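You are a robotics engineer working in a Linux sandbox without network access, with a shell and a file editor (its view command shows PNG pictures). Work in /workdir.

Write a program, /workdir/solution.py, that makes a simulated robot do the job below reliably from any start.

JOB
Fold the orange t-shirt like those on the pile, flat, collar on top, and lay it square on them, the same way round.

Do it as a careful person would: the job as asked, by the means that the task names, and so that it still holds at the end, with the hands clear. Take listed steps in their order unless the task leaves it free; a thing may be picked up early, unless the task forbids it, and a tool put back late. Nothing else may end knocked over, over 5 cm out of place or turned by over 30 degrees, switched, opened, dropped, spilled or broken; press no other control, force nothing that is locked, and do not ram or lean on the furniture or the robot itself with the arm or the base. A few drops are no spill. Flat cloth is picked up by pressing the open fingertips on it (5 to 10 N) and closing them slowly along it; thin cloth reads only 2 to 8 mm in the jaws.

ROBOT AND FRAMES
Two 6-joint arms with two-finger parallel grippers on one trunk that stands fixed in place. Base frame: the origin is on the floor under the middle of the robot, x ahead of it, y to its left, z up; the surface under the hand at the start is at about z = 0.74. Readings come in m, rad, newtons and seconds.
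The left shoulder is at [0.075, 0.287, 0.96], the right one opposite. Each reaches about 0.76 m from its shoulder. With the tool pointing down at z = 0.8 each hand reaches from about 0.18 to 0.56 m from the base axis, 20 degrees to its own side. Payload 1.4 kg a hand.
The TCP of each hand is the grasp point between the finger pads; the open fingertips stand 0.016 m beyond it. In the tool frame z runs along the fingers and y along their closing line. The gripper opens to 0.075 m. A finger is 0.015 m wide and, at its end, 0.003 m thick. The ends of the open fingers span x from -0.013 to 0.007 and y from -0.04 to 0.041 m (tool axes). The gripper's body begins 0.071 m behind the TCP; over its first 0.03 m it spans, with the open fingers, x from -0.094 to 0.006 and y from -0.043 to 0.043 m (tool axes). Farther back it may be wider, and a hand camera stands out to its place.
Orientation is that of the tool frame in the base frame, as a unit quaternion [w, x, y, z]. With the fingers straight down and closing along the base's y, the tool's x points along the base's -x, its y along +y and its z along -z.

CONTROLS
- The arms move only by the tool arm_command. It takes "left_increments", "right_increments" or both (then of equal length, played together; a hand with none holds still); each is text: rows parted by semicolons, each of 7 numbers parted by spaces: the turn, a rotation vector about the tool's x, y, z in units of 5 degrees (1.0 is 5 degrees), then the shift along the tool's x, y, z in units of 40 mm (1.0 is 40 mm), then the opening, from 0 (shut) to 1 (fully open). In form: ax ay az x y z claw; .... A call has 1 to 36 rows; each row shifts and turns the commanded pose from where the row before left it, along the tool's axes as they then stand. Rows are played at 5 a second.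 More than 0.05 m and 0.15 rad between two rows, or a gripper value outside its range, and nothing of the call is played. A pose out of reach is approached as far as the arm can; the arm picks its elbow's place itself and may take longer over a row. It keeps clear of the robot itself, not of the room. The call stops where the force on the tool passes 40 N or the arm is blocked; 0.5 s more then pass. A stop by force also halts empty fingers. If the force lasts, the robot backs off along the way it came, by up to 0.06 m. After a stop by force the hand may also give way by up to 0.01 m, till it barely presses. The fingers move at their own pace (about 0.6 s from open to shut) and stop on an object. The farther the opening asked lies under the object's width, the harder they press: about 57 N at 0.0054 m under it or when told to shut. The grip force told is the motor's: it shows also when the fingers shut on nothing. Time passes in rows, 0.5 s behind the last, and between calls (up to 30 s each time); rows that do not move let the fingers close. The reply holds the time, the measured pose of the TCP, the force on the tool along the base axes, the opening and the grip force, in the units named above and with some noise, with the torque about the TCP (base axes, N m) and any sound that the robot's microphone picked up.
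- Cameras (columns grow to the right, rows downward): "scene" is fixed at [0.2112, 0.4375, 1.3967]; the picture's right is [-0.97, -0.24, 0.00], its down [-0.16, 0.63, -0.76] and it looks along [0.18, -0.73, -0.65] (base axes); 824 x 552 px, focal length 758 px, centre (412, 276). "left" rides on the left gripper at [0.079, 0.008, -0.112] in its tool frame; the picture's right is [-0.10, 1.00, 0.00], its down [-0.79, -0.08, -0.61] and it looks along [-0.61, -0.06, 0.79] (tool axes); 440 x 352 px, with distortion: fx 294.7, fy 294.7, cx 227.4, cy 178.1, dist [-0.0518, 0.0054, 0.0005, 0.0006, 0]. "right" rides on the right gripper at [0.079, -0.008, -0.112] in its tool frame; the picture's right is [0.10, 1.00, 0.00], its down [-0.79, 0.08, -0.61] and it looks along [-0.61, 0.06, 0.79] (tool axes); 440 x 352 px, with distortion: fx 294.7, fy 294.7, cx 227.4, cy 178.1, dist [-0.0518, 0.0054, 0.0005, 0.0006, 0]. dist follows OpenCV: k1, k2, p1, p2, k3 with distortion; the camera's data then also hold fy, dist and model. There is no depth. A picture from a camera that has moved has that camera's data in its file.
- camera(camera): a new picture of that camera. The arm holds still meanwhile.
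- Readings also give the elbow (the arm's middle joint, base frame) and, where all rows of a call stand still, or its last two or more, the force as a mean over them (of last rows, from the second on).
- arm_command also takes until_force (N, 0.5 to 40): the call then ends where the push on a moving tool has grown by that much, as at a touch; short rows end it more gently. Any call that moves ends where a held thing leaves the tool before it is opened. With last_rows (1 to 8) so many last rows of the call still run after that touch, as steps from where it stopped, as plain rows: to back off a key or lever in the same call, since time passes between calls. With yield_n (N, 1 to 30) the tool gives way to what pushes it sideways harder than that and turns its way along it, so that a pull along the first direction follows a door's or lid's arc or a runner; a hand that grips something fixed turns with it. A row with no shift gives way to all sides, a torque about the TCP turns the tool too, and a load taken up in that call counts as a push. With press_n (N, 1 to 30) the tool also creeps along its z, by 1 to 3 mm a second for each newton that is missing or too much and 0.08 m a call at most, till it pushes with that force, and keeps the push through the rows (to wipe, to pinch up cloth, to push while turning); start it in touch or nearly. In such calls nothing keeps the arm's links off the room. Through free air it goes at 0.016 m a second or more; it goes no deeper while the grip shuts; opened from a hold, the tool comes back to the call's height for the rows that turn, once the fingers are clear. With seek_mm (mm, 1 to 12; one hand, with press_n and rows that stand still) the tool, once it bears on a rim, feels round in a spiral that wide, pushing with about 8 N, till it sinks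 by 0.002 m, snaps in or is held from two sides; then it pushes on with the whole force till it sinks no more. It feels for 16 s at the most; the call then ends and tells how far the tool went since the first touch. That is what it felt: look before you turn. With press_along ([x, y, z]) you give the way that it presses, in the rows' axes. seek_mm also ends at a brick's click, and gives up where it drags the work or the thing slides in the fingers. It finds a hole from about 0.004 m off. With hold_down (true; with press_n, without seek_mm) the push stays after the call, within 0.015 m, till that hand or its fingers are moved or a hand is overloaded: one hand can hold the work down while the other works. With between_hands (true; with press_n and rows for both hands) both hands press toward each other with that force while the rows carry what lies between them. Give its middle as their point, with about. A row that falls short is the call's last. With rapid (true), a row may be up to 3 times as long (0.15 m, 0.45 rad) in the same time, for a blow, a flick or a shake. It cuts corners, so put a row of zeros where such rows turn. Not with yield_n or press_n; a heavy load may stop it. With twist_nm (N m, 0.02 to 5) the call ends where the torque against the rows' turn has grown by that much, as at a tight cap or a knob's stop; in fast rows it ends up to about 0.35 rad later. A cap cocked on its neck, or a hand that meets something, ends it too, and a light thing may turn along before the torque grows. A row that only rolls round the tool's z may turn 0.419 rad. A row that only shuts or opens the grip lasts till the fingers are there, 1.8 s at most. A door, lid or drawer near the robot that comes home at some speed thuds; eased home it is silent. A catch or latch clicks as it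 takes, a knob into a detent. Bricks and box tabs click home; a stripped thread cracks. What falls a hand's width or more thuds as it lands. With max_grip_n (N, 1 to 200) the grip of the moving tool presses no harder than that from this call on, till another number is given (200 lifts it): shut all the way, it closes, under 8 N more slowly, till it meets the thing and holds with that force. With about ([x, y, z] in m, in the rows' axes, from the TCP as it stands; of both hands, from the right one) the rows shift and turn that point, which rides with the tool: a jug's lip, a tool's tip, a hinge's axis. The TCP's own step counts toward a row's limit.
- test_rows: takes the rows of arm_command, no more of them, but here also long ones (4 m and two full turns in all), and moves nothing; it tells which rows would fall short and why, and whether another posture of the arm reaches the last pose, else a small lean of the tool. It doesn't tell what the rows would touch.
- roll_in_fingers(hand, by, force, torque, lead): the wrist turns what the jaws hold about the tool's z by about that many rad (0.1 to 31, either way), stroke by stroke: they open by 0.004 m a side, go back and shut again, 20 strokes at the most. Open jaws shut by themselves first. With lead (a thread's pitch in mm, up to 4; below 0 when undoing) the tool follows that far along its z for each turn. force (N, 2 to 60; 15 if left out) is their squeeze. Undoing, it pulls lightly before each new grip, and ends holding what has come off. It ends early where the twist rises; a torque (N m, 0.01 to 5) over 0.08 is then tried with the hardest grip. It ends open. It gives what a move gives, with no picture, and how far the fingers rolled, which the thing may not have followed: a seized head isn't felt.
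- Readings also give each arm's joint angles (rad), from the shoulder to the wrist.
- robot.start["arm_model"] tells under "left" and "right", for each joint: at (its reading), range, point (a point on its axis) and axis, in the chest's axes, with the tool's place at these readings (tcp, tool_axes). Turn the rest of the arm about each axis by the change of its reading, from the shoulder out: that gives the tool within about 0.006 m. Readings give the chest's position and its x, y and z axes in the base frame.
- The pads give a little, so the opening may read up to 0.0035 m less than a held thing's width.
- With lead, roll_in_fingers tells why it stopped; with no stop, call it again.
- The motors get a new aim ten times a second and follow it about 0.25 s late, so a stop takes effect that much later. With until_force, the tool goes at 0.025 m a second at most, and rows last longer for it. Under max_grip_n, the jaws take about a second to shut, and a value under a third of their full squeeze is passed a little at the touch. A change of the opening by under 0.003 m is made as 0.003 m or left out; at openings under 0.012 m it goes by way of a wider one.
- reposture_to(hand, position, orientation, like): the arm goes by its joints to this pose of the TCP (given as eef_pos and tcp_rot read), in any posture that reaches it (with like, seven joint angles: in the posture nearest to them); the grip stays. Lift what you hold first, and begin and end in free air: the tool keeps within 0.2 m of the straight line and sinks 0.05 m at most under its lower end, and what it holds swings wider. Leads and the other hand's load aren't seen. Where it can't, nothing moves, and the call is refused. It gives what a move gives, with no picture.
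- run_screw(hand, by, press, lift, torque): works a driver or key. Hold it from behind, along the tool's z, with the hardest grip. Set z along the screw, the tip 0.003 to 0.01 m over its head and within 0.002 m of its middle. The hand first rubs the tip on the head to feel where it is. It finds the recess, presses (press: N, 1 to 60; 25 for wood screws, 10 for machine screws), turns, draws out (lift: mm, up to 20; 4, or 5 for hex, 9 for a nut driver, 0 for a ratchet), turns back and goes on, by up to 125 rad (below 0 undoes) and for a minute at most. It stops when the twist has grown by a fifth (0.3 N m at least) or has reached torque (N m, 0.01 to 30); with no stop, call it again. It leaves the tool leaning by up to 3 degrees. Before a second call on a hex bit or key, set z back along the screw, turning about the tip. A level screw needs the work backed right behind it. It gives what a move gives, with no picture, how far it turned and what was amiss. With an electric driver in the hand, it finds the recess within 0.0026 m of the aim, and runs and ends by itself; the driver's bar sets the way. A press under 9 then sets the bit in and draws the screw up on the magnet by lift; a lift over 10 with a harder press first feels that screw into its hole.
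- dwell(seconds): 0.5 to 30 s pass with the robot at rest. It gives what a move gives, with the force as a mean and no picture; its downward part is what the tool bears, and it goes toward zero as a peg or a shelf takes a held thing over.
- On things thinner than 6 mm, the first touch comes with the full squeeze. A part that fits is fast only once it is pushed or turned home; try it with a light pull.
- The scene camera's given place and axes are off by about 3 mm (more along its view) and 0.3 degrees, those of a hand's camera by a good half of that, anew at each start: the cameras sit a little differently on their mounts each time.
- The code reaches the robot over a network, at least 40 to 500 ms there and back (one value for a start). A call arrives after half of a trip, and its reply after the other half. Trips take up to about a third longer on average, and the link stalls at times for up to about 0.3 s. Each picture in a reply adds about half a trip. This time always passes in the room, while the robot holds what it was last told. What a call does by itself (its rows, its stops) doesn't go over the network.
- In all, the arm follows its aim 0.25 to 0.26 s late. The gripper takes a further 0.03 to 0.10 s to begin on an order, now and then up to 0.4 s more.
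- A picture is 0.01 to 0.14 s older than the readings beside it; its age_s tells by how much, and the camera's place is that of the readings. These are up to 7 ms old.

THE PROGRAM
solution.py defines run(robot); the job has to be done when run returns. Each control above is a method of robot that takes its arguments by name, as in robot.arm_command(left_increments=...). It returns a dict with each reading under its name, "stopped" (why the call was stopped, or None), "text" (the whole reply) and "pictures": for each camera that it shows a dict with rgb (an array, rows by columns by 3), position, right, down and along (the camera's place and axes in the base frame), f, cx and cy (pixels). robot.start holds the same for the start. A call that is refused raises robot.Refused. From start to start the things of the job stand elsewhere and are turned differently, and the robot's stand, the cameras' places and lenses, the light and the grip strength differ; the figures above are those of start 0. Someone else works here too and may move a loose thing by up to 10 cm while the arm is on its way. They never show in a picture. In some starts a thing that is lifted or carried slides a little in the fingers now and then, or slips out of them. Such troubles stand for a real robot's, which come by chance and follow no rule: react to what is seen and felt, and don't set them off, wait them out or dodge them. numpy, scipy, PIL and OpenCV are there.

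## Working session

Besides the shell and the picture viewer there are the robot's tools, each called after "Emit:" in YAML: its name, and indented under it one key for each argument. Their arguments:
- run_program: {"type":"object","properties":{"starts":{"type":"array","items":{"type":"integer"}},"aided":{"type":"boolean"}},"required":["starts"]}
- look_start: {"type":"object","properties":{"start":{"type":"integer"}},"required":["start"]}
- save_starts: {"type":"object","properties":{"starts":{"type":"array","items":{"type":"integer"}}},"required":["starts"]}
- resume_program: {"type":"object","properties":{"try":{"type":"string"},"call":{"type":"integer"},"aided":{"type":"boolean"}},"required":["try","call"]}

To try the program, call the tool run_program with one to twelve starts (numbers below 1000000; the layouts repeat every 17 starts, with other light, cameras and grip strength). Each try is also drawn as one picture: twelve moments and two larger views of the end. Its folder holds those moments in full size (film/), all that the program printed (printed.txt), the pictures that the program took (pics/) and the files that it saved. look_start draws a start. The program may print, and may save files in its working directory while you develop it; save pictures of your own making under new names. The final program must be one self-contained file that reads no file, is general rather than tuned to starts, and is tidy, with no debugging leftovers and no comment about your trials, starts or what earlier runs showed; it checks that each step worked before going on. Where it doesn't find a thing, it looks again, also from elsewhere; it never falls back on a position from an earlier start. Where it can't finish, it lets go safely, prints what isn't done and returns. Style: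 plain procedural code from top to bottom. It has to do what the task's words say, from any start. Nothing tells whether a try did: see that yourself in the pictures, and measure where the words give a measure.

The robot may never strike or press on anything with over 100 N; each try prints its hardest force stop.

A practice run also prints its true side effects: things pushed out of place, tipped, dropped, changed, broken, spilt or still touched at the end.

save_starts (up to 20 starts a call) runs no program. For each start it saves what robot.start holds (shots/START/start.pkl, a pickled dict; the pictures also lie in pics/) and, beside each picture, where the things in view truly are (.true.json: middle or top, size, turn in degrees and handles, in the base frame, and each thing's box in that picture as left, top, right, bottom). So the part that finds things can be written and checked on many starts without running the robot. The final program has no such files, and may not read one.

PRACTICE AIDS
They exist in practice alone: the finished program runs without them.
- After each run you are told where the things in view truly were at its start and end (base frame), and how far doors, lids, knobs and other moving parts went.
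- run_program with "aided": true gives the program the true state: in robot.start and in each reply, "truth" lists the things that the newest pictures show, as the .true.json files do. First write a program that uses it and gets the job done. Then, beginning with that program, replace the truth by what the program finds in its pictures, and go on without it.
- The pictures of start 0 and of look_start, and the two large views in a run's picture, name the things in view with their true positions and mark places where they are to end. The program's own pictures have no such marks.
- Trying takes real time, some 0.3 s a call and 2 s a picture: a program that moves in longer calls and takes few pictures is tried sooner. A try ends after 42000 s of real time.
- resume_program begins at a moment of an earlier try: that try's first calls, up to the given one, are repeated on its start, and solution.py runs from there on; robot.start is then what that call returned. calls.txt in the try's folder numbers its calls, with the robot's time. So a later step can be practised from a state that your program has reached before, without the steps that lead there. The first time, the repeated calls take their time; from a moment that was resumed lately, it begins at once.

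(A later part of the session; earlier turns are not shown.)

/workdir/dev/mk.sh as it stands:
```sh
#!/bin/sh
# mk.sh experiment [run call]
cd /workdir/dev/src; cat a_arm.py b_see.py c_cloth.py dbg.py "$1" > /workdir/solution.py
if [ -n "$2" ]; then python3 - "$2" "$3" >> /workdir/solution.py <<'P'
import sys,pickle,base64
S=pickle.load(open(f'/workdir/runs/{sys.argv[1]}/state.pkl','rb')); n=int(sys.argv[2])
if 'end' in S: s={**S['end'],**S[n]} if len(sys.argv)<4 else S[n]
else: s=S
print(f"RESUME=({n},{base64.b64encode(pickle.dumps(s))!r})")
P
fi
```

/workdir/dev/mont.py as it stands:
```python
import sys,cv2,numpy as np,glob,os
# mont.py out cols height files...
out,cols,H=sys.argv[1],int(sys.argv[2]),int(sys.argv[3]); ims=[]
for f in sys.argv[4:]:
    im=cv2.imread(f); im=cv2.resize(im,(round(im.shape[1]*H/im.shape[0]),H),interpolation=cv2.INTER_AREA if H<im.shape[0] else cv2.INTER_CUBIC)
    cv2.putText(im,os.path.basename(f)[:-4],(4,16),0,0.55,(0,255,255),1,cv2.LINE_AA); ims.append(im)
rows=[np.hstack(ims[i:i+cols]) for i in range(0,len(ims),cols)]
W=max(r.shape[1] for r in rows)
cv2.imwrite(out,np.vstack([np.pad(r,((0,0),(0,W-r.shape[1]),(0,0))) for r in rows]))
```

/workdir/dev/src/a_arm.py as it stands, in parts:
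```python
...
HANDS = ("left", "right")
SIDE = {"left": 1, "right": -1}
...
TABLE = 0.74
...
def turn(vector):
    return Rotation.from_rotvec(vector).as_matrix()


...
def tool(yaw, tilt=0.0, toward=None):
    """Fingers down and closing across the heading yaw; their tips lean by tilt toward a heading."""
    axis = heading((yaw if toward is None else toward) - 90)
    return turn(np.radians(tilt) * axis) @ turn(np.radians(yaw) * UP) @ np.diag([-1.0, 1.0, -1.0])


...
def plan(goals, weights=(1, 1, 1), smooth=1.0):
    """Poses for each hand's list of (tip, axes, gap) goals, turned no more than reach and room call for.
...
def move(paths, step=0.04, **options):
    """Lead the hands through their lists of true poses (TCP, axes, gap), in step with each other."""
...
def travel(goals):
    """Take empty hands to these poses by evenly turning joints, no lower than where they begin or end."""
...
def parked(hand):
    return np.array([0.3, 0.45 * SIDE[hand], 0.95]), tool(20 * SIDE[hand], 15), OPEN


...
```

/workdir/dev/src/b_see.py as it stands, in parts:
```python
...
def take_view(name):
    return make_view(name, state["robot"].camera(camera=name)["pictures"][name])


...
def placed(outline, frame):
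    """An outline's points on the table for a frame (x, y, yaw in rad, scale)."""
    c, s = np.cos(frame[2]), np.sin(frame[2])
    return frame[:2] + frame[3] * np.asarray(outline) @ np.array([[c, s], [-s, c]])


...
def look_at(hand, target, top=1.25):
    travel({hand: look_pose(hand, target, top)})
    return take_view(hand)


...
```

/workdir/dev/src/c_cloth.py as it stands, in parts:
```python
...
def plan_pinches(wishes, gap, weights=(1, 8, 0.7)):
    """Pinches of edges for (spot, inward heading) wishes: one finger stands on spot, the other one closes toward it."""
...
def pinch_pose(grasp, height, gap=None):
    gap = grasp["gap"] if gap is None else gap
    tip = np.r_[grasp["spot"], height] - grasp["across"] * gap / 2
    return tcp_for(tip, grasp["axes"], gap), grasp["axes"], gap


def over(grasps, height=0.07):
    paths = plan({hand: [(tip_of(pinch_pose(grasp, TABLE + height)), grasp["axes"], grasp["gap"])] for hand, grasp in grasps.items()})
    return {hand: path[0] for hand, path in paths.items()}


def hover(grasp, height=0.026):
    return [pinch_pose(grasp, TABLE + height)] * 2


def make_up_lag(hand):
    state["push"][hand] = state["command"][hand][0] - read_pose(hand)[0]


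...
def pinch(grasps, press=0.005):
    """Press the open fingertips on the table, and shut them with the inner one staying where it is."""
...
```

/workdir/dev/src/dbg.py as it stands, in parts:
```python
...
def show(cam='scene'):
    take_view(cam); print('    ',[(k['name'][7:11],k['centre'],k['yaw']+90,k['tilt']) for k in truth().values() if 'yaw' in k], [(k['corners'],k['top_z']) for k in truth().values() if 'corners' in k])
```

View /tmp/m.png

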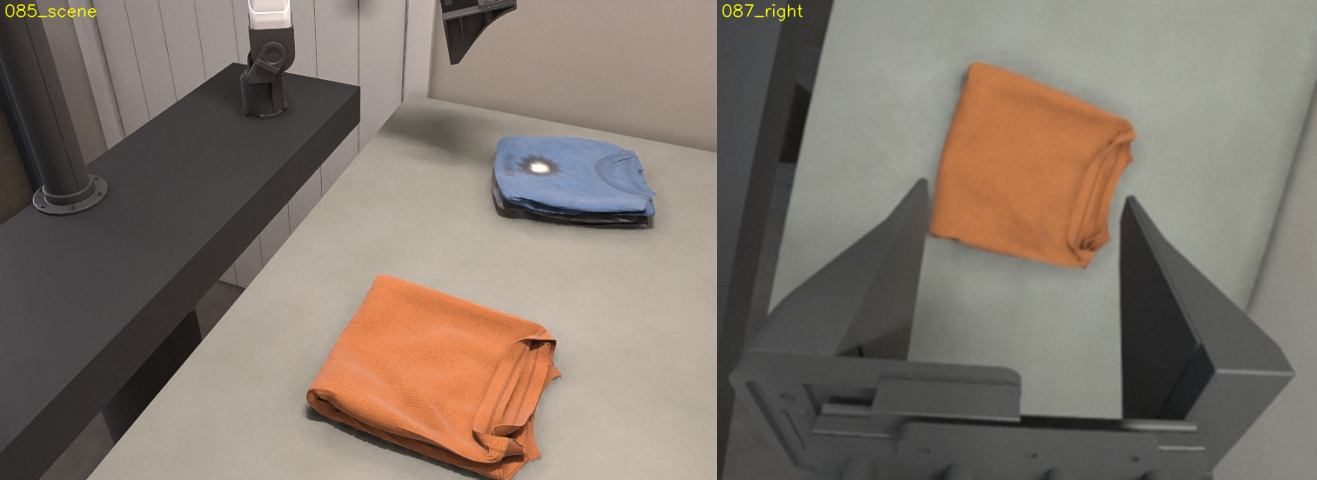

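```bash
cd /workdir/dev; cat > src/x7.py <<'E'
def job():
    hand='left'
    frame=np.array([0.3189,0.0025,-0.0138,1]); yaw=np.degrees(frame[2]); deep=0.042
    G=plan_pinches({hand:(placed([0.11,0.103-deep],frame),yaw-90)},0.07); g=G[hand]
    travel(over(G,0.09)); move({hand:hover(g,0.05)}); make_up_lag(hand)
    pinch(G); move({hand:[pinch_pose(g,TABLE,0.0)]})
    take_view(hand)
    P=np.array([0.515,0.451,np.radians(18),1]); py=18
    def goal(p,z,y): return np.r_[p,z],tool(y),0.0
    a=g['spot']; b=placed([0,-0.2],P)
    move(plan({hand:[goal(a+(b-a)*f,0.755,yaw+(py-yaw)*f) for f in np.linspace(0,1,8)]}),0.03) or 1/0; show()
    way=[(-0.18,0.785),(-0.16,0.81),(-0.13,0.825),(-0.1,0.825),(-0.07,0.82)]
    move(plan({hand:[goal(placed([0,y],P),z,py) for y,z in way]}),0.03) or 1/0; show()
    way=[(-0.04,0.81),(-0.01,0.8)]
    move(plan({hand:[goal(placed([0,y],P),z,py) for y,z in way]}),0.03) or 1/0; show()
    way=[(0.02,0.795),(0.05,0.793),(0.075,0.79)]
    move(plan({hand:[goal(placed([0,y],P),z,py) for y,z in way]}),0.03) or 1/0; show()
    out=[(np.r_[placed([0,y],P),z],tool(py),g) for y,z,g in ((0.075,0.795,0.0),(0.095,0.795,0.045),(0.095,0.8,0.045),(0.1,0.83,0.045),(0.1,0.88,0.045))]
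    move(plan({hand:out}),0.03)
    look_at(hand,P[:2]); show()
E
./mk.sh x7.py 011_start15 71 && python3 fake.py 15 | cut -c1-150
```

```text
   pinch left [0.43  0.062] change 0 lean 0.0 tilt 0.0
[72] travel t=2.7 w=0 n=10 l tip=[0.439 0.089 0.83 ] err=[ 0.  0. -0.] F=[-1.  0.  0.] gap=0.06999975 gf=0
[73]  t=3.8 w=0 n=2 l tip=[0.439 0.089 0.79 ] err=[ 0.  0. -0.] F=[-1.  0.  0.] gap=0.06999975 gf=0
[74] pinch t=5.1 w=0 n=3 l tip=[0.439 0.089 0.744] err=[-0.  0.  8.] F=[-1.  0.  0.] gap=0.06999975 gf=0
   touch left 3.8 0.004
[75] pinch t=7.4 w=0 n=8 l tip=[0.438 0.054 0.745] err=[-0.  0.  6.] F=[-1.  0.  0.] gap=0.004 gf=0
[76]  t=8.3 w=0 n=1 l tip=[0.438 0.054 0.745] err=[-0.  0.  1.] F=[-1.  0.  0.] gap=0.004 gf=0
[77]  camera {'camera': 'left'} w=0
[78]  t=12.0 w=0 n=15 l tip=[0.588 0.257 0.76 ] err=[-0.  0.  0.] F=[-1.  0.  0.] gap=0.004 gf=0
[79] show camera {'camera': 'scene'} w=0
     [('blue', [0.515, 0.451, 0.771], 18.0, 0), ('grey', [0.517, 0.458, 0.75], 16.0, 0)] [([[0.231, -0.184, 0.742], [0.616, -0.282, 0.743], [0.624, 0.
[80]  t=14.5 w=0 n=9 l tip=[0.548 0.383 0.824] err=[-0.  0.  0.] F=[-1.  0.  0.] gap=0.004 gf=0
[81] show camera {'camera': 'scene'} w=0
     [('blue', [0.515, 0.451, 0.771], 18.0, 0), ('grey', [0.517, 0.458, 0.75], 16.0, 0)] [([[0.231, -0.184, 0.742], [0.616, -0.282, 0.743], [0.624, 0.
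[82]  t=16.0 w=0 n=4 l tip=[0.53  0.442 0.804] err=[0. 0. 0.] F=[-1.  0.  0.] gap=0.004 gf=0
[83] show camera {'camera': 'scene'} w=0
     [('blue', [0.515, 0.451, 0.771], 18.0, 0), ('grey', [0.517, 0.458, 0.75], 16.0, 0)] [([[0.231, -0.184, 0.742], [0.616, -0.282, 0.743], [0.624, 0.
[84]  t=17.7 w=0 n=5 l tip=[0.503 0.525 0.794] err=[0. 0. 0.] F=[-1.  0.  0.] gap=0.004 gf=0
[85] show camera {'camera': 'scene'} w=0
     [('blue', [0.515, 0.451, 0.771], 18.0, 0), ('grey', [0.517, 0.458, 0.75], 16.0, 0)] [([[0.231, -0.184, 0.742], [0.616, -0.282, 0.743], [0.624, 0.
[86]  t=19.8 w=0 n=7 l tip=[0.495 0.549 0.885] err=[0. 0. 0.] F=[-1.  0.  0.] gap=0.045 gf=0
[87] travel<look_at t=23.5 w=0 n=15 l tip=[0.47  0.415 1.087] err=[-0.  0.  0.] F=[-1.  0.  0.] gap=0.075 gf=0
[88] look_at camera {'camera': 'left'} w=0
[89] show camera {'camera': 'scene'} w=0
     [('blue', [0.515, 0.451, 0.771], 18.0, 0), ('grey', [0.517, 0.458, 0.75], 16.0, 0)] [([[0.231, -0.184, 0.742], [0.616, -0.282, 0.743], [0.624, 0.
```

Emit:
resume_program:
  try: "011_start15"
  call: 71
  aided: true

```text
start 15: the program ran to its end; ended at 153 s after 18 calls; force stops 0; side effects: none; picture: runs/019_start15/film.png
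truly, at the start (base frame, m): orange t-shirt middle [0.493, -0.005, 0.742], its own corners (two of the hem, then the upper outer ends) [[0.231, -0.184, 0.742], [0.236, 0.181, 0.743], [0.624, 0.267, 0.743], [0.616, -0.282, 0.743]], the middle of its top edge [0.717, -0.009, 0.742], 100% lying open; folded blue t-shirt middle [0.515, 0.451, 0.771], turned -72.0 degrees; folded grey t-shirt middle [0.517, 0.458, 0.75], turned -74.0 degrees
truly, at the end (base frame, m): orange t-shirt middle [0.522, 0.434, 0.786], its own corners (two of the hem, then the upper outer ends) [[0.644, 0.438, 0.77], [0.62, 0.518, 0.796], [0.55, 0.391, 0.784], [0.524, 0.49, 0.792]], the middle of its top edge [0.634, 0.47, 0.781], 27% lying open; folded blue t-shirt middle [0.502, 0.489, 0.771], turned -73.0 degrees; folded grey t-shirt middle [0.515, 0.466, 0.75], turned -73.0 degrees
   pinch left [0.43  0.062] change 0 lean 0.0 tilt 0.0
[72] travel t=128.2 w=3 n=10 l tip=[0.438 0.087 0.83 ] err=[-1. -3.  1.] F=[-4.  2. -1.] gap=0.07 gf=0
[73]  t=129.3 w=4 n=2 l tip=[0.435 0.087 0.793] err=[-4. -2.  3.] F=[-0. -1.  2.] gap=0.07 gf=0
[74] pinch t=130.9 w=29 n=4 l tip=[0.434 0.088 0.743] err=[-8. -3. 11.] F=[-2.  3. 15.] gap=0.07 gf=0
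   touch left 2.6 0.004
[75] pinch t=133.3 w=74 n=8 l tip=[0.433 0.062 0.745] err=[-8.  7. 11.] F=[-1.  4. 15.] gap=0.0073 gf=35
[76]  t=134.3 w=89 n=1 l tip=[0.433 0.06  0.748] err=[-5.  6.  5.] F=[3. 1. 9.] gap=0.0073 gf=35
[77]  camera {'camera': 'left'} w=95
[78]  t=138.5 w=149 n=15 l tip=[0.581 0.256 0.758] err=[-7. -1. -1.] F=[ 2. -2.  0.] gap=0.007 gf=34
[79] show camera {'camera': 'scene'} w=154
     [('blue', [0.515, 0.451, 0.771], 18.0, 0), ('grey', [0.517, 0.458, 0.75], 16.0, 0)] [([[0.485, 0.083, 0.766], [0.699, 0.098, 0.748], [0.686, 0.295, 0.772], [0.48, 0.281, 0.763]], 0.795)]
[80]  t=141.6 w=188 n=9 l tip=[0.548 0.383 0.823] err=[-1. -1.  0.] F=[ 1. -0.  0.] gap=0.007 gf=34
[81] show camera {'camera': 'scene'} w=192
     [('blue', [0.515, 0.451, 0.771], 18.0, 0), ('grey', [0.517, 0.458, 0.75], 16.0, 0)] [([[0.488, 0.208, 0.763], [0.694, 0.27, 0.748], [0.638, 0.437, 0.815], [0.448, 0.382, 0.808]], 0.859)]
[82]  t=143.6 w=215 n=4 l tip=[0.527 0.439 0.804] err=[-2. -2.  2.] F=[ 0. -0.  1.] gap=0.007 gf=34
[83] show camera {'camera': 'scene'} w=219
     [('blue', [0.515, 0.451, 0.771], 18.0, 0), ('grey', [0.517, 0.458, 0.75], 16.0, 0)] [([[0.475, 0.249, 0.762], [0.677, 0.318, 0.747], [0.627, 0.488, 0.811], [0.426, 0.423, 0.809]], 0.84)]
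[84]  t=145.8 w=248 n=5 l tip=[0.5   0.518 0.796] err=[-3. -6.  3.] F=[-3. -3.  2.] gap=0.007 gf=35
[85] show camera {'camera': 'scene'} w=253
     [('blue', [0.502, 0.489, 0.771], 17.0, 0), ('grey', [0.515, 0.466, 0.75], 17.0, 0)] [([[0.459, 0.314, 0.786], [0.652, 0.372, 0.763], [0.603, 0.561, 0.806], [0.4, 0.494, 0.806]], 0.832)]
[86]  t=148.4 w=280 n=7 l tip=[0.497 0.548 0.881] err=[ 2. -1. -3.] F=[4. 2. 0.] gap=0.045 gf=0
[87] travel<look_at t=152.2 w=282 n=15 l tip=[0.47  0.411 1.084] err=[ 0. -3. -3.] F=[ 3. -0.  2.] gap=0.075 gf=0
[88] look_at camera {'camera': 'left'} w=282
[89] show camera {'camera': 'scene'} w=283
     [('blue', [0.502, 0.489, 0.771], 17.0, 0), ('grey', [0.515, 0.466, 0.75], 17.0, 0)] [([[0.453, 0.311, 0.769], [0.667, 0.382, 0.774], [0.604, 0.565, 0.794], [0.395, 0.493, 0.801]], 0.818)]
```

```bash
cd /workdir; python3 dev/mont.py /tmp/m.png 3 400 $(ls runs/019_start15/pics/*.png | tail -6); ls runs/019_start15/pics/*.png
```

```text
runs/019_start15/pics/100_left.png
runs/019_start15/pics/103_scene.png
runs/019_start15/pics/105_scene.png
runs/019_start15/pics/107_scene.png
runs/019_start15/pics/109_scene.png
runs/019_start15/pics/112_left.png
runs/019_start15/pics/113_scene.png
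```

View /tmp/m.png

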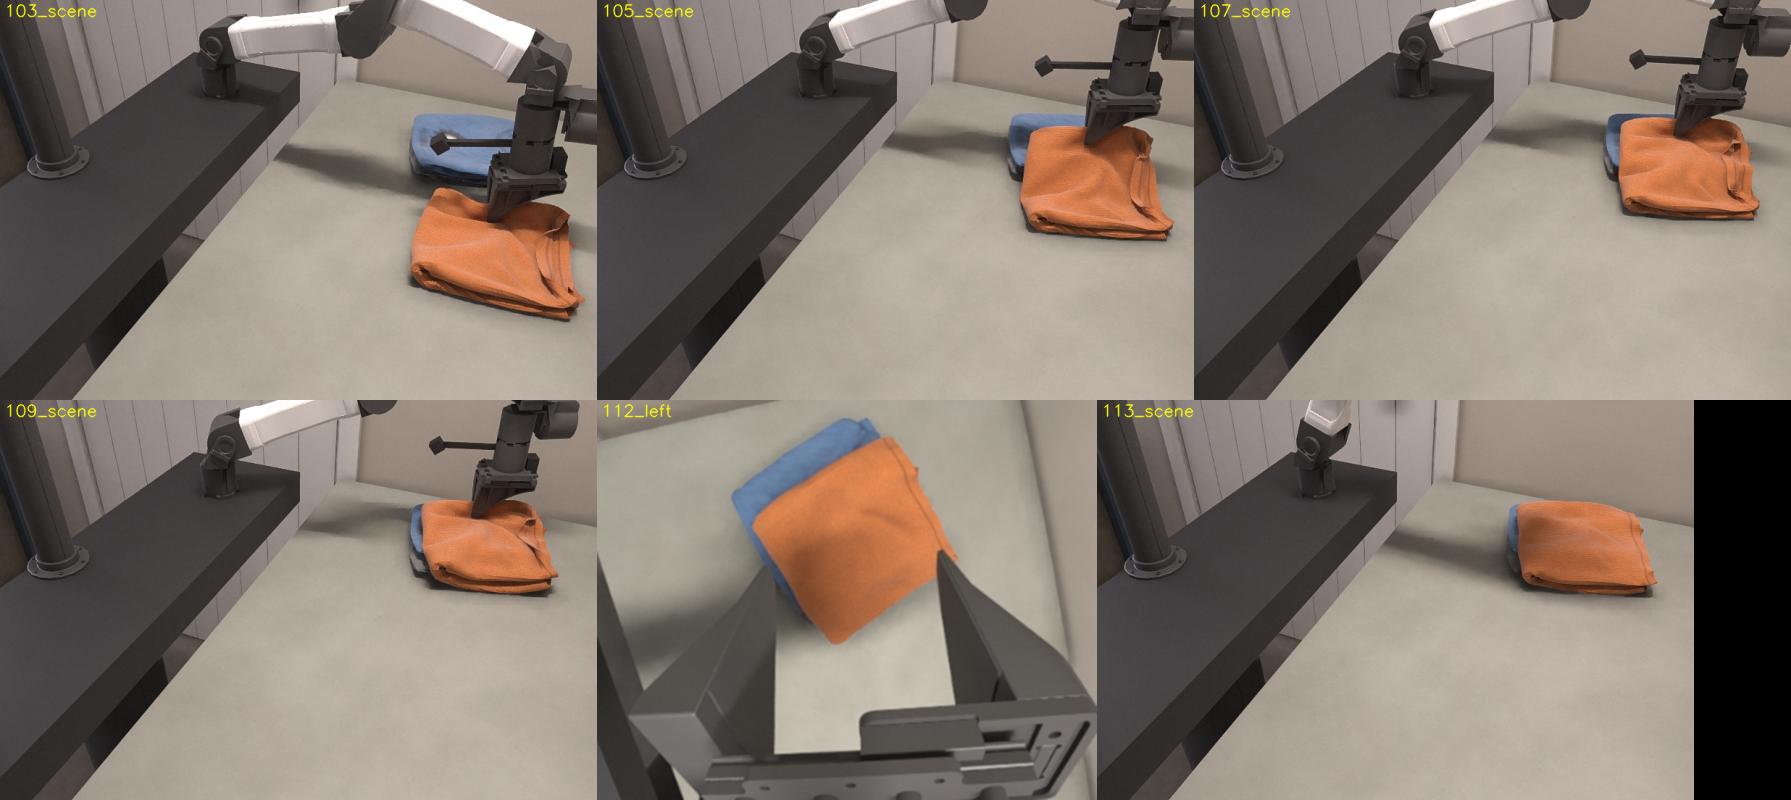

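```bash
cd /workdir/dev; cat > src/x8.py <<'E'
def job():
    hand='left'
    frame=np.array([0.3189,0.0025,-0.0138,1]); yaw=np.degrees(frame[2]); deep=0.042
    G=plan_pinches({hand:(placed([0.105,-0.103+deep],frame),yaw+90)},0.07); g=G[hand]
    travel(over(G,0.09)); move({hand:hover(g,0.05)}); make_up_lag(hand)
    pinch(G); move({hand:[pinch_pose(g,TABLE,0.0)]})
    take_view(hand)
    P=np.array([0.515,0.451,np.radians(18),1]); py=18
    def goal(p,z,y,t=0): return np.r_[p,z],tool(y,t,y-90),0.0
    way=[(-0.061,0.02,-10),(-0.045,0.065,-20),(-0.01,0.105,-20),(0.04,0.135,-10),(0.09,0.145,0)]
    move(plan({hand:[goal(placed([0.105,y],frame),TABLE+z,yaw,t) for y,z,t in way]}),0.03) or 1/0; show()
    way=[(0.14,0.135,10),(0.19,0.115,20),(0.23,0.095,25)]
    move(plan({hand:[goal(placed([0.105,y],frame),TABLE+z,yaw,t) for y,z,t in way]}),0.03) or 1/0; show()
    a=placed([0.105,0.23],frame); b=placed([-0.01,-0.13],P)
    move(plan({hand:[goal(a+(b-a)*f,0.83,yaw+(py-yaw)*f,25) for f in np.linspace(0,1,5)[1:]]}),0.03) or 1/0; show()
    way=[(-0.1,0.83),(-0.05,0.825),(0.0,0.815),(0.05,0.808),(0.08,0.805)]
    move(plan({hand:[goal(placed([-0.01,y],P),z,py,25) for y,z in way]}),0.03) or 1/0; show(); take_view(hand)
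    out=[(*goal(placed([-0.01,y],P),z,py,25)[:2],g) for y,z,g in ((0.08,0.805,0.0),(0.095,0.805,0.035),(0.095,0.805,0.035),(0.12,0.83,0.035),(0.12,0.88,0.035))]
    move(plan({hand:out}),0.03)
    look_at(hand,P[:2]); show()
E
./mk.sh x8.py 011_start15 71 && python3 fake.py 15 | grep -v blue | cut -c1-150
```

```text
   pinch left [ 0.423 -0.06 ] change -1 lean -0.0 tilt -14.0
[72] travel t=3.7 w=0 n=15 l tip=[ 0.427 -0.105  0.833] err=[0. 0. 0.] F=[-1.  0.  0.] gap=0.06999975 gf=0
[73]  t=5.0 w=0 n=3 l tip=[ 0.428 -0.106  0.792] err=[0. 0. 0.] F=[-1.  0.  0.] gap=0.06999975 gf=0
[74] pinch t=6.3 w=0 n=3 l tip=[ 0.428 -0.106  0.742] err=[0. 0. 4.] F=[-1.  0.  0.] gap=0.06999975 gf=0
   touch left -0.0 0.004
[75] pinch t=7.2 w=0 n=1 l tip=[ 0.428 -0.106  0.742] err=[0. 0. 9.] F=[-1.  0.  0.] gap=0.06999975 gf=0
   touch left -0.0 0.009
[76] pinch t=9.5 w=0 n=8 l tip=[ 0.429 -0.07   0.744] err=[0. 0. 6.] F=[-1.  0.  0.] gap=0.004 gf=0
[77]  t=10.4 w=0 n=1 l tip=[ 0.429 -0.07   0.744] err=[0. 0. 1.] F=[-1.  0.  0.] gap=0.004 gf=0
[78]  camera {'camera': 'left'} w=0
[79]  t=12.9 w=0 n=9 l tip=[0.433 0.084 0.885] err=[0. 0. 0.] F=[-1.  0.  0.] gap=0.004 gf=0
[80] show camera {'camera': 'scene'} w=0
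[81]  t=14.8 w=0 n=6 l tip=[0.437 0.228 0.834] err=[0. 0. 0.] F=[-1.  0.  0.] gap=0.004 gf=0
[82] show camera {'camera': 'scene'} w=0
[83]  t=17.1 w=0 n=8 l tip=[0.556 0.324 0.831] err=[-0.  0.  0.] F=[-1.  0.  0.] gap=0.004 gf=0
[84] show camera {'camera': 'scene'} w=0
[85]  t=19.4 w=0 n=8 l tip=[0.491 0.528 0.805] err=[-0.  0.  0.] F=[-1.  0.  0.] gap=0.004 gf=0
[86] show camera {'camera': 'scene'} w=0
[87]  camera {'camera': 'left'} w=0
[88]  t=21.5 w=0 n=7 l tip=[0.478 0.566 0.882] err=[-0. -0.  0.] F=[-1.  0.  0.] gap=0.03500025 gf=0
[89] travel<look_at t=25.8 w=0 n=18 l tip=[0.47  0.415 1.087] err=[ 0. -0.  0.] F=[-1.  0.  0.] gap=0.075 gf=0
[90] look_at camera {'camera': 'left'} w=0
[91] show camera {'camera': 'scene'} w=0
```

Emit:
resume_program:
  try: "011_start15"
  call: 71
  aided: true

```text
start 15: the program ran to its end; ended at 155 s after 19 calls; force stops 0; side effects: none; picture: runs/020_start15/film.png
truly, at the start (base frame, m): orange t-shirt middle [0.493, -0.005, 0.742], its own corners (two of the hem, then the upper outer ends) [[0.231, -0.184, 0.742], [0.236, 0.181, 0.743], [0.624, 0.267, 0.743], [0.616, -0.282, 0.743]], the middle of its top edge [0.717, -0.009, 0.742], 100% lying open; folded blue t-shirt middle [0.515, 0.451, 0.771], turned -72.0 degrees; folded grey t-shirt middle [0.517, 0.458, 0.75], turned -74.0 degrees
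truly, at the end (base frame, m): orange t-shirt middle [0.5, 0.445, 0.79], its own corners (two of the hem, then the upper outer ends) [[0.609, 0.5, 0.799], [0.625, 0.367, 0.766], [0.525, 0.474, 0.793], [0.523, 0.405, 0.786]], the middle of its top edge [0.616, 0.44, 0.79], 27% lying open; folded blue t-shirt middle [0.507, 0.488, 0.771], turned -77.0 degrees; folded grey t-shirt middle [0.517, 0.459, 0.75], turned -74.0 degrees
r=[-2. -5.  2.] F=[-4.  3. -1.] gap=0.07 gf=0
[73]  t=130.6 w=4 n=3 l tip=[ 0.424 -0.108  0.795] err=[-4. -2.  4.] F=[-2.  1.  1.] gap=0.07 gf=0
[74] pinch t=132.2 w=14 n=4 l tip=[ 0.423 -0.1    0.747] err=[-8.  3. 12.] F=[-1. -0. 18.] gap=0.07 gf=0
   touch left 4.6 0.004
[75] pinch t=134.6 w=45 n=8 l tip=[ 0.427 -0.075  0.749] err=[-6. -6. 11.] F=[-0. -3. 16.] gap=0.0075 gf=26
[76]  t=135.6 w=59 n=1 l tip=[ 0.426 -0.076  0.752] err=[-3. -6.  5.] F=[ 1. -3.  8.] gap=0.0075 gf=26
[77]  camera {'camera': 'left'} w=63
[78]  t=138.6 w=99 n=9 l tip=[0.429 0.086 0.888] err=[-4.  2. -2.] F=[ 4. -3. -0.] gap=0.0073 gf=25
[79] show camera {'camera': 'scene'} w=103
     [('blue', [0.515, 0.451, 0.771], 18.0, 0), ('grey', [0.517, 0.458, 0.75], 16.0, 0)] [([[0.564, 0.065, 0.743], [0.543, 0.123, 0.749], [0.317, 0.113, 0.75], [0.352, 0.044, 0.83]], 0.928)]
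[80]  t=141.1 w=124 n=6 l tip=[0.434 0.231 0.839] err=[-3.  2.  1.] F=[-1. -0.  1.] gap=0.007 gf=24
[81] show camera {'camera': 'scene'} w=128
     [('blue', [0.515, 0.451, 0.771], 18.0, 0), ('grey', [0.517, 0.458, 0.75], 16.0, 0)] [([[0.315, 0.133, 0.75], [0.56, 0.118, 0.757], [0.535, 0.256, 0.761], [0.344, 0.225, 0.81]], 0.894)]
[82]  t=144.1 w=160 n=8 l tip=[0.557 0.325 0.834] err=[ 0.  1. -0.] F=[-1.  0.  0.] gap=0.007 gf=24
[83] show camera {'camera': 'scene'} w=164
     [('blue', [0.515, 0.451, 0.771], 18.0, 0), ('grey', [0.517, 0.458, 0.75], 16.0, 0)] [([[0.581, 0.14, 0.741], [0.664, 0.355, 0.789], [0.452, 0.335, 0.784], [0.413, 0.249, 0.762]], 0.882)]
[84]  t=147.0 w=197 n=8 l tip=[0.487 0.525 0.809] err=[-4. -3. -0.] F=[ 4.  3. -0.] gap=0.007 gf=24
[85] show camera {'camera': 'scene'} w=200
     [('blue', [0.507, 0.488, 0.771], 13.0, 0), ('grey', [0.517, 0.459, 0.75], 16.0, 0)] [([[0.397, 0.355, 0.771], [0.62, 0.353, 0.754], [0.612, 0.556, 0.791], [0.409, 0.487, 0.808]], 0.862)]
[86]  camera {'camera': 'left'} w=205
[87]  t=149.9 w=229 n=7 l tip=[0.473 0.561 0.881] err=[-5. -5. -5.] F=[ 4.  2. -0.] gap=0.035 gf=0
   !! ['the left forearm leant on something, up to 15 N']
[88] travel<look_at t=154.4 w=234 n=18 l tip=[0.468 0.414 1.083] err=[-2. -1. -4.] F=[2. 0. 1.] gap=0.075 gf=0
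   !! ['the left forearm leant on something, up to 9 N']
[89] look_at camera {'camera': 'left'} w=235
[90] show camera {'camera': 'scene'} w=235
     [('blue', [0.507, 0.488, 0.771], 13.0, 0), ('grey', [0.517, 0.459, 0.75], 16.0, 0)] [([[0.397, 0.355, 0.77], [0.609, 0.342, 0.759], [0.609, 0.565, 0.786], [0.404, 0.54, 0.82]], 0.837)]
```

```bash
cd /workdir; python3 dev/mont.py /tmp/m.png 3 400 $(ls runs/020_start15/pics/*.png)
```

```text
(no output)
```

View /tmp/m.png

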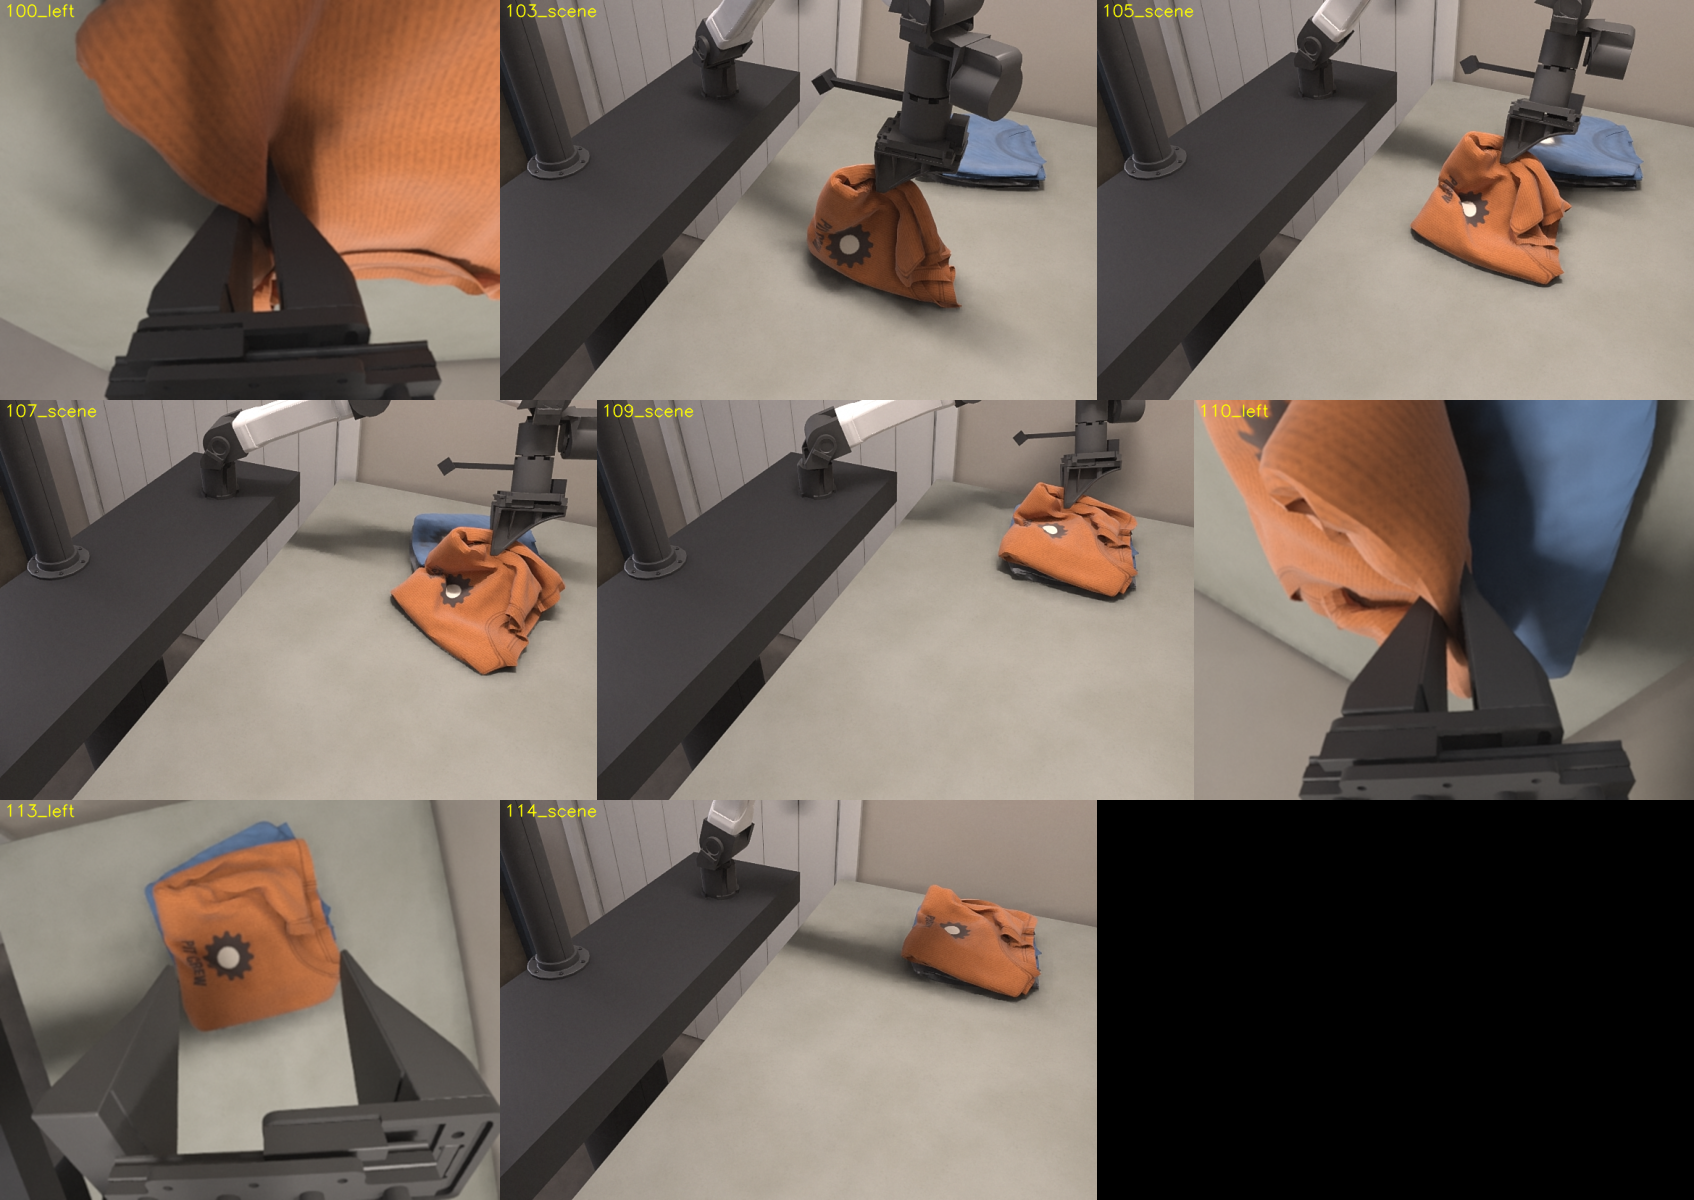

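```bash
cd /workdir/dev; cat > src/x9.py <<'E'
def pp(paths):
    for h,p in paths.items(): print('     ',h,[tuple(np.degrees(Rotation.from_matrix(k[1]@tool(0).T).as_rotvec()).round().astype(int).tolist()) for k in p])
    return paths
def job():
    frame=np.array([0.3189,0.0025,-0.0138,1]); yaw=np.degrees(frame[2]); deep=0.04; w=0.083
    G=plan_pinches({h:(placed([deep,w*SIDE[h]],frame),yaw) for h in HANDS},0.066,(3,8,0.7))
    travel(over(G,0.09))
    move({h:hover(G[h],0.05) for h in HANDS}) or 1/0
    for h in HANDS: make_up_lag(h)
    pinch(G); move({h:[pinch_pose(G[h],TABLE,0.0)] for h in HANDS})
    for h in HANDS: take_view(h)
    def goal(h,x,z,t=0,g=0.0): return np.r_[x,w*SIDE[h],TABLE+z],turn(np.radians(t)*np.array([0,1,0]))@G[h]['axes'],g
    x0=frame[0]+deep
    way=[(x0,0.02,0),(x0,0.07,-5),(x0-0.01,0.13,-5),(x0-0.03,0.18,0),(0.29,0.21,0),(0.25,0.215,0)]
    move(pp(plan({h:[goal(h,*k) for k in way] for h in HANDS})),0.03) or 1/0; show()
    way=[(0.265,0.19,0),(0.295,0.16,5),(0.335,0.125,10)]
    move(pp(plan({h:[goal(h,*k) for k in way] for h in HANDS})),0.03) or 1/0; show()
    way=[(0.38,0.085,15),(0.42,0.05,20),(0.455,0.025,20),(0.47,0.015,20)]
    move(pp(plan({h:[goal(h,*k) for k in way] for h in HANDS})),0.03) or 1/0; show()
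    way=[(0.48,0.02,20,0.03),(0.48,0.02,20,0.03),(0.5,0.04,15,0.03),(0.51,0.09,10,0.03)]
    move(pp(plan({h:[goal(h,*k) for k in way] for h in HANDS})),0.03) or 1/0
    travel({h:parked(h) for h in HANDS}); show()
    look_at('left',np.array([0.39,0])); show()
E
./mk.sh x9.py 011_start15 71 && python3 fake.py 15 | grep -v blue | cut -c1-170
```

```text
   pinch left [0.36  0.085] change 0 lean -0.0 tilt -18.0
   pinch right [ 0.358 -0.081] change 0 lean 0.0 tilt -12.0
[72] travel t=3.5 w=0 n=14 l tip=[0.334 0.077 0.832] err=[ 0.  0. -0.] F=[-1.  0.  0.] gap=0.066 gf=0
[72] travel t=3.5 w=0 n=14 r tip=[ 0.331 -0.077  0.83 ] err=[-0. -0. -0.] F=[-0.  0. -0.] gap=0.066 gf=0
[73]  t=4.6 w=0 n=2 l tip=[0.334 0.077 0.792] err=[ 0.  0. -0.] F=[-1.  0.  0.] gap=0.066 gf=0
[73]  t=4.6 w=0 n=2 r tip=[ 0.331 -0.077  0.79 ] err=[-0. -0. -0.] F=[-0.  0. -0.] gap=0.066 gf=0
[74] pinch t=5.9 w=0 n=3 l tip=[0.334 0.077 0.743] err=[0. 0. 5.] F=[-1.  0.  0.] gap=0.066 gf=0
[74] pinch t=5.9 w=0 n=3 r tip=[ 0.331 -0.077  0.743] err=[-0. -0.  7.] F=[-0.  0. -0.] gap=0.066 gf=0
   touch left 0.7 0.004
   touch right 2.6 0.004
[75] pinch t=8.2 w=0 n=8 l tip=[0.367 0.077 0.743] err=[0. 0. 6.] F=[-1.  0.  0.] gap=0.004 gf=0
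[75] pinch t=8.2 w=0 n=8 r tip=[ 0.365 -0.078  0.744] err=[-0. -0.  6.] F=[-0.  0. -0.] gap=0.004 gf=0
[76]  t=9.1 w=0 n=1 l tip=[0.367 0.077 0.743] err=[0. 0. 1.] F=[-1.  0.  0.] gap=0.004 gf=0
[76]  t=9.1 w=0 n=1 r tip=[ 0.364 -0.078  0.744] err=[-0. -0.  1.] F=[-0.  0. -0.] gap=0.004 gf=0
[77]  camera {'camera': 'left'} w=0
[78]  camera {'camera': 'right'} w=0
      left [(-15, -14, -91), (-11, -18, -91), (-11, -18, -91), (-15, -14, -91), (-15, -14, -90), (-15, -14, -90)]
      right [(10, -10, 89), (6, -13, 90), (6, -13, 90), (10, -10, 89), (10, -10, 89), (10, -10, 89)]
[79]  t=12.2 w=0 n=12 l tip=[0.255 0.074 0.957] err=[ 0.  0. -0.] F=[-1.  0.  0.] gap=0.004 gf=0
[79]  t=12.2 w=0 n=12 r tip=[ 0.256 -0.078  0.957] err=[ 0. -0. -0.] F=[-0.  0. -0.] gap=0.004 gf=0
[80] show camera {'camera': 'scene'} w=0
      left [(-15, -14, -91), (-18, -10, -90), (-22, -6, -89)]
      right [(10, -10, 89), (13, -6, 89), (17, -2, 88)]
[81]  t=13.9 w=0 n=5 l tip=[0.342 0.075 0.866] err=[ 0.  0. -0.] F=[-1.  0.  0.] gap=0.004 gf=0
[81]  t=13.9 w=0 n=5 r tip=[ 0.342 -0.08   0.866] err=[-0. -0. -0.] F=[-0.  0. -0.] gap=0.004 gf=0
[82] show camera {'camera': 'scene'} w=0
      left [(-26, -2, -87), (-30, 1, -86), (-29, 1, -86), (-29, 0, -86)]
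      right [(21, 2, 87), (24, 6, 86), (24, 5, 86), (23, 3, 85)]
[83]  t=16.2 w=0 n=8 l tip=[0.479 0.076 0.755] err=[0. 0. 0.] F=[-1.  0.  0.] gap=0.004 gf=0
[83]  t=16.2 w=0 n=8 r tip=[ 0.478 -0.081  0.756] err=[-0. -0. -0.] F=[-0.  0. -0.] gap=0.004 gf=0
[84] show camera {'camera': 'scene'} w=0
      left [(-28, -2, -85), (-28, -2, -85), (-24, -6, -86), (-20, -10, -87)]
      right [(22, 0, 85), (22, 0, 85), (18, -4, 86), (15, -8, 86)]
[85]  t=17.9 w=0 n=5 l tip=[0.519 0.076 0.833] err=[ 0.  0. -0.] F=[-1.  0.  0.] gap=0.03 gf=0
[85]  t=17.9 w=0 n=5 r tip=[ 0.518 -0.081  0.833] err=[-0. -0. -0.] F=[-0.  0. -0.] gap=0.03 gf=0
[86] travel t=21.4 w=0 n=14 l tip=[0.317 0.455 0.934] err=[ 0.  0. -0.] F=[-1.  0.  0.] gap=0.075 gf=0
[86] travel t=21.4 w=0 n=14 r tip=[ 0.313 -0.457  0.933] err=[-0. -0.  0.] F=[-0.  0. -0.] gap=0.075 gf=0
[87] show camera {'camera': 'scene'} w=0
[88] travel<look_at t=24.7 w=1 n=13 l tip=[0.325 0.063 1.094] err=[-0.  0. -0.] F=[-1.  0.  0.] gap=0.075 gf=0
[89] look_at camera {'camera': 'left'} w=1
[90] show camera {'camera': 'scene'} w=1
```

Emit:
resume_program:
  try: "011_start15"
  call: 71
  aided: true

```text
start 15: the program ran to its end; ended at 155 s after 19 calls; force stops 0; side effects: none; picture: runs/021_start15/film.png
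truly, at the start (base frame, m): orange t-shirt middle [0.493, -0.005, 0.742], its own corners (two of the hem, then the upper outer ends) [[0.231, -0.184, 0.742], [0.236, 0.181, 0.743], [0.624, 0.267, 0.743], [0.616, -0.282, 0.743]], the middle of its top edge [0.717, -0.009, 0.742], 100% lying open; folded blue t-shirt middle [0.515, 0.451, 0.771], turned -72.0 degrees; folded grey t-shirt middle [0.517, 0.458, 0.75], turned -74.0 degrees
truly, at the end (base frame, m): orange t-shirt middle [0.401, 0.0, 0.754], its own corners (two of the hem, then the upper outer ends) [[0.303, -0.059, 0.747], [0.317, 0.077, 0.743], [0.332, -0.019, 0.752], [0.36, 0.035, 0.746]], the middle of its top edge [0.282, 0.003, 0.746], 28% lying open
065 gf=41
[79]  t=139.2 w=139 n=12 r tip=[ 0.258 -0.077  0.959] err=[3. 1. 2.] F=[ 1.  1. -1.] gap=0.0075 gf=32
[80] show camera {'camera': 'scene'} w=143
     [] [([[0.259, -0.102, 0.953], [0.322, -0.091, 0.786], [0.326, 0.088, 0.775], [0.243, 0.09, 0.924]], 0.985)]
      left [(-15, -14, -91), (-18, -10, -90), (-22, -6, -89)]
      right [(10, -10, 89), (13, -6, 89), (17, -2, 88)]
[81]  t=141.5 w=164 n=5 l tip=[0.344 0.075 0.868] err=[1. 0. 1.] F=[-2.  0. -0.] gap=0.0065 gf=41
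[81]  t=141.5 w=164 n=5 r tip=[ 0.346 -0.081  0.869] err=[ 4. -0.  3.] F=[-2. -1. -0.] gap=0.0075 gf=31
[82] show camera {'camera': 'scene'} w=169
     [('blue', [0.515, 0.451, 0.771], 18.0, 0), ('grey', [0.517, 0.458, 0.75], 16.0, 0)] [([[0.249, -0.104, 0.75], [0.365, -0.098, 0.8], [0.362, 0.102, 0.83], [0.241, 0.088, 0.768]], 0.898)]
      left [(-26, -2, -87), (-30, 1, -86), (-29, 1, -86), (-29, 0, -86)]
      right [(21, 2, 87), (24, 6, 86), (24, 5, 86), (23, 3, 85)]
[83]  t=144.5 w=207 n=8 l tip=[0.478 0.075 0.758] err=[-1. -1.  2.] F=[-4.  1.  1.] gap=0.0065 gf=41
[83]  t=144.5 w=207 n=8 r tip=[ 0.481 -0.082  0.76 ] err=[ 3. -1.  5.] F=[-5. -2. -0.] gap=0.0073 gf=31
[84] show camera {'camera': 'scene'} w=211
     [('blue', [0.515, 0.451, 0.771], 18.0, 0), ('grey', [0.517, 0.458, 0.75], 16.0, 0)] [([[0.288, -0.109, 0.743], [0.481, -0.1, 0.772], [0.49, 0.093, 0.747], [0.29, 0.1, 0.745]], 0.789)]
      left [(-28, -2, -85), (-28, -2, -85), (-24, -6, -86), (-20, -10, -87)]
      right [(22, 0, 85), (22, 0, 85), (18, -4, 86), (15, -8, 86)]
[85]  t=146.8 w=228 n=5 l tip=[0.518 0.072 0.831] err=[-0. -4. -4.] F=[ 1.  0. -0.] gap=0.0305 gf=0
[85]  t=146.8 w=228 n=5 r tip=[ 0.52  -0.078  0.832] err=[ 2.  3. -2.] F=[ 0.  1. -1.] gap=0.0302 gf=0
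[86] travel t=150.4 w=230 n=14 l tip=[0.314 0.451 0.934] err=[-2. -3. -0.] F=[2. 1. 1.] gap=0.075 gf=0
[86] travel t=150.4 w=230 n=14 r tip=[ 0.313 -0.456  0.935] err=[0. 1. 1.] F=[ 2. -1.  0.] gap=0.075 gf=0
[87] show camera {'camera': 'scene'} w=231
     [('blue', [0.515, 0.451, 0.771], 18.0, 0), ('grey', [0.517, 0.458, 0.75], 16.0, 0)] [([[0.287, -0.108, 0.742], [0.5, -0.094, 0.759], [0.497, 0.092, 0.762], [0.288, 0.101, 0.745]], 0.784)]
[88] travel<look_at t=154.2 w=233 n=13 l tip=[0.327 0.064 1.093] err=[ 2.  1. -0.] F=[0. 0. 0.] gap=0.075 gf=0
[89] look_at camera {'camera': 'left'} w=234
[90] show camera {'camera': 'scene'} w=235
     [] [([[0.287, -0.108, 0.742], [0.5, -0.094, 0.759], [0.497, 0.092, 0.762], [0.288, 0.101, 0.745]], 0.784)]
```

```bash
cd /workdir; python3 dev/mont.py /tmp/m.png 3 400 $(ls runs/021_start15/pics/*.png)
```

```text
(no output)
```

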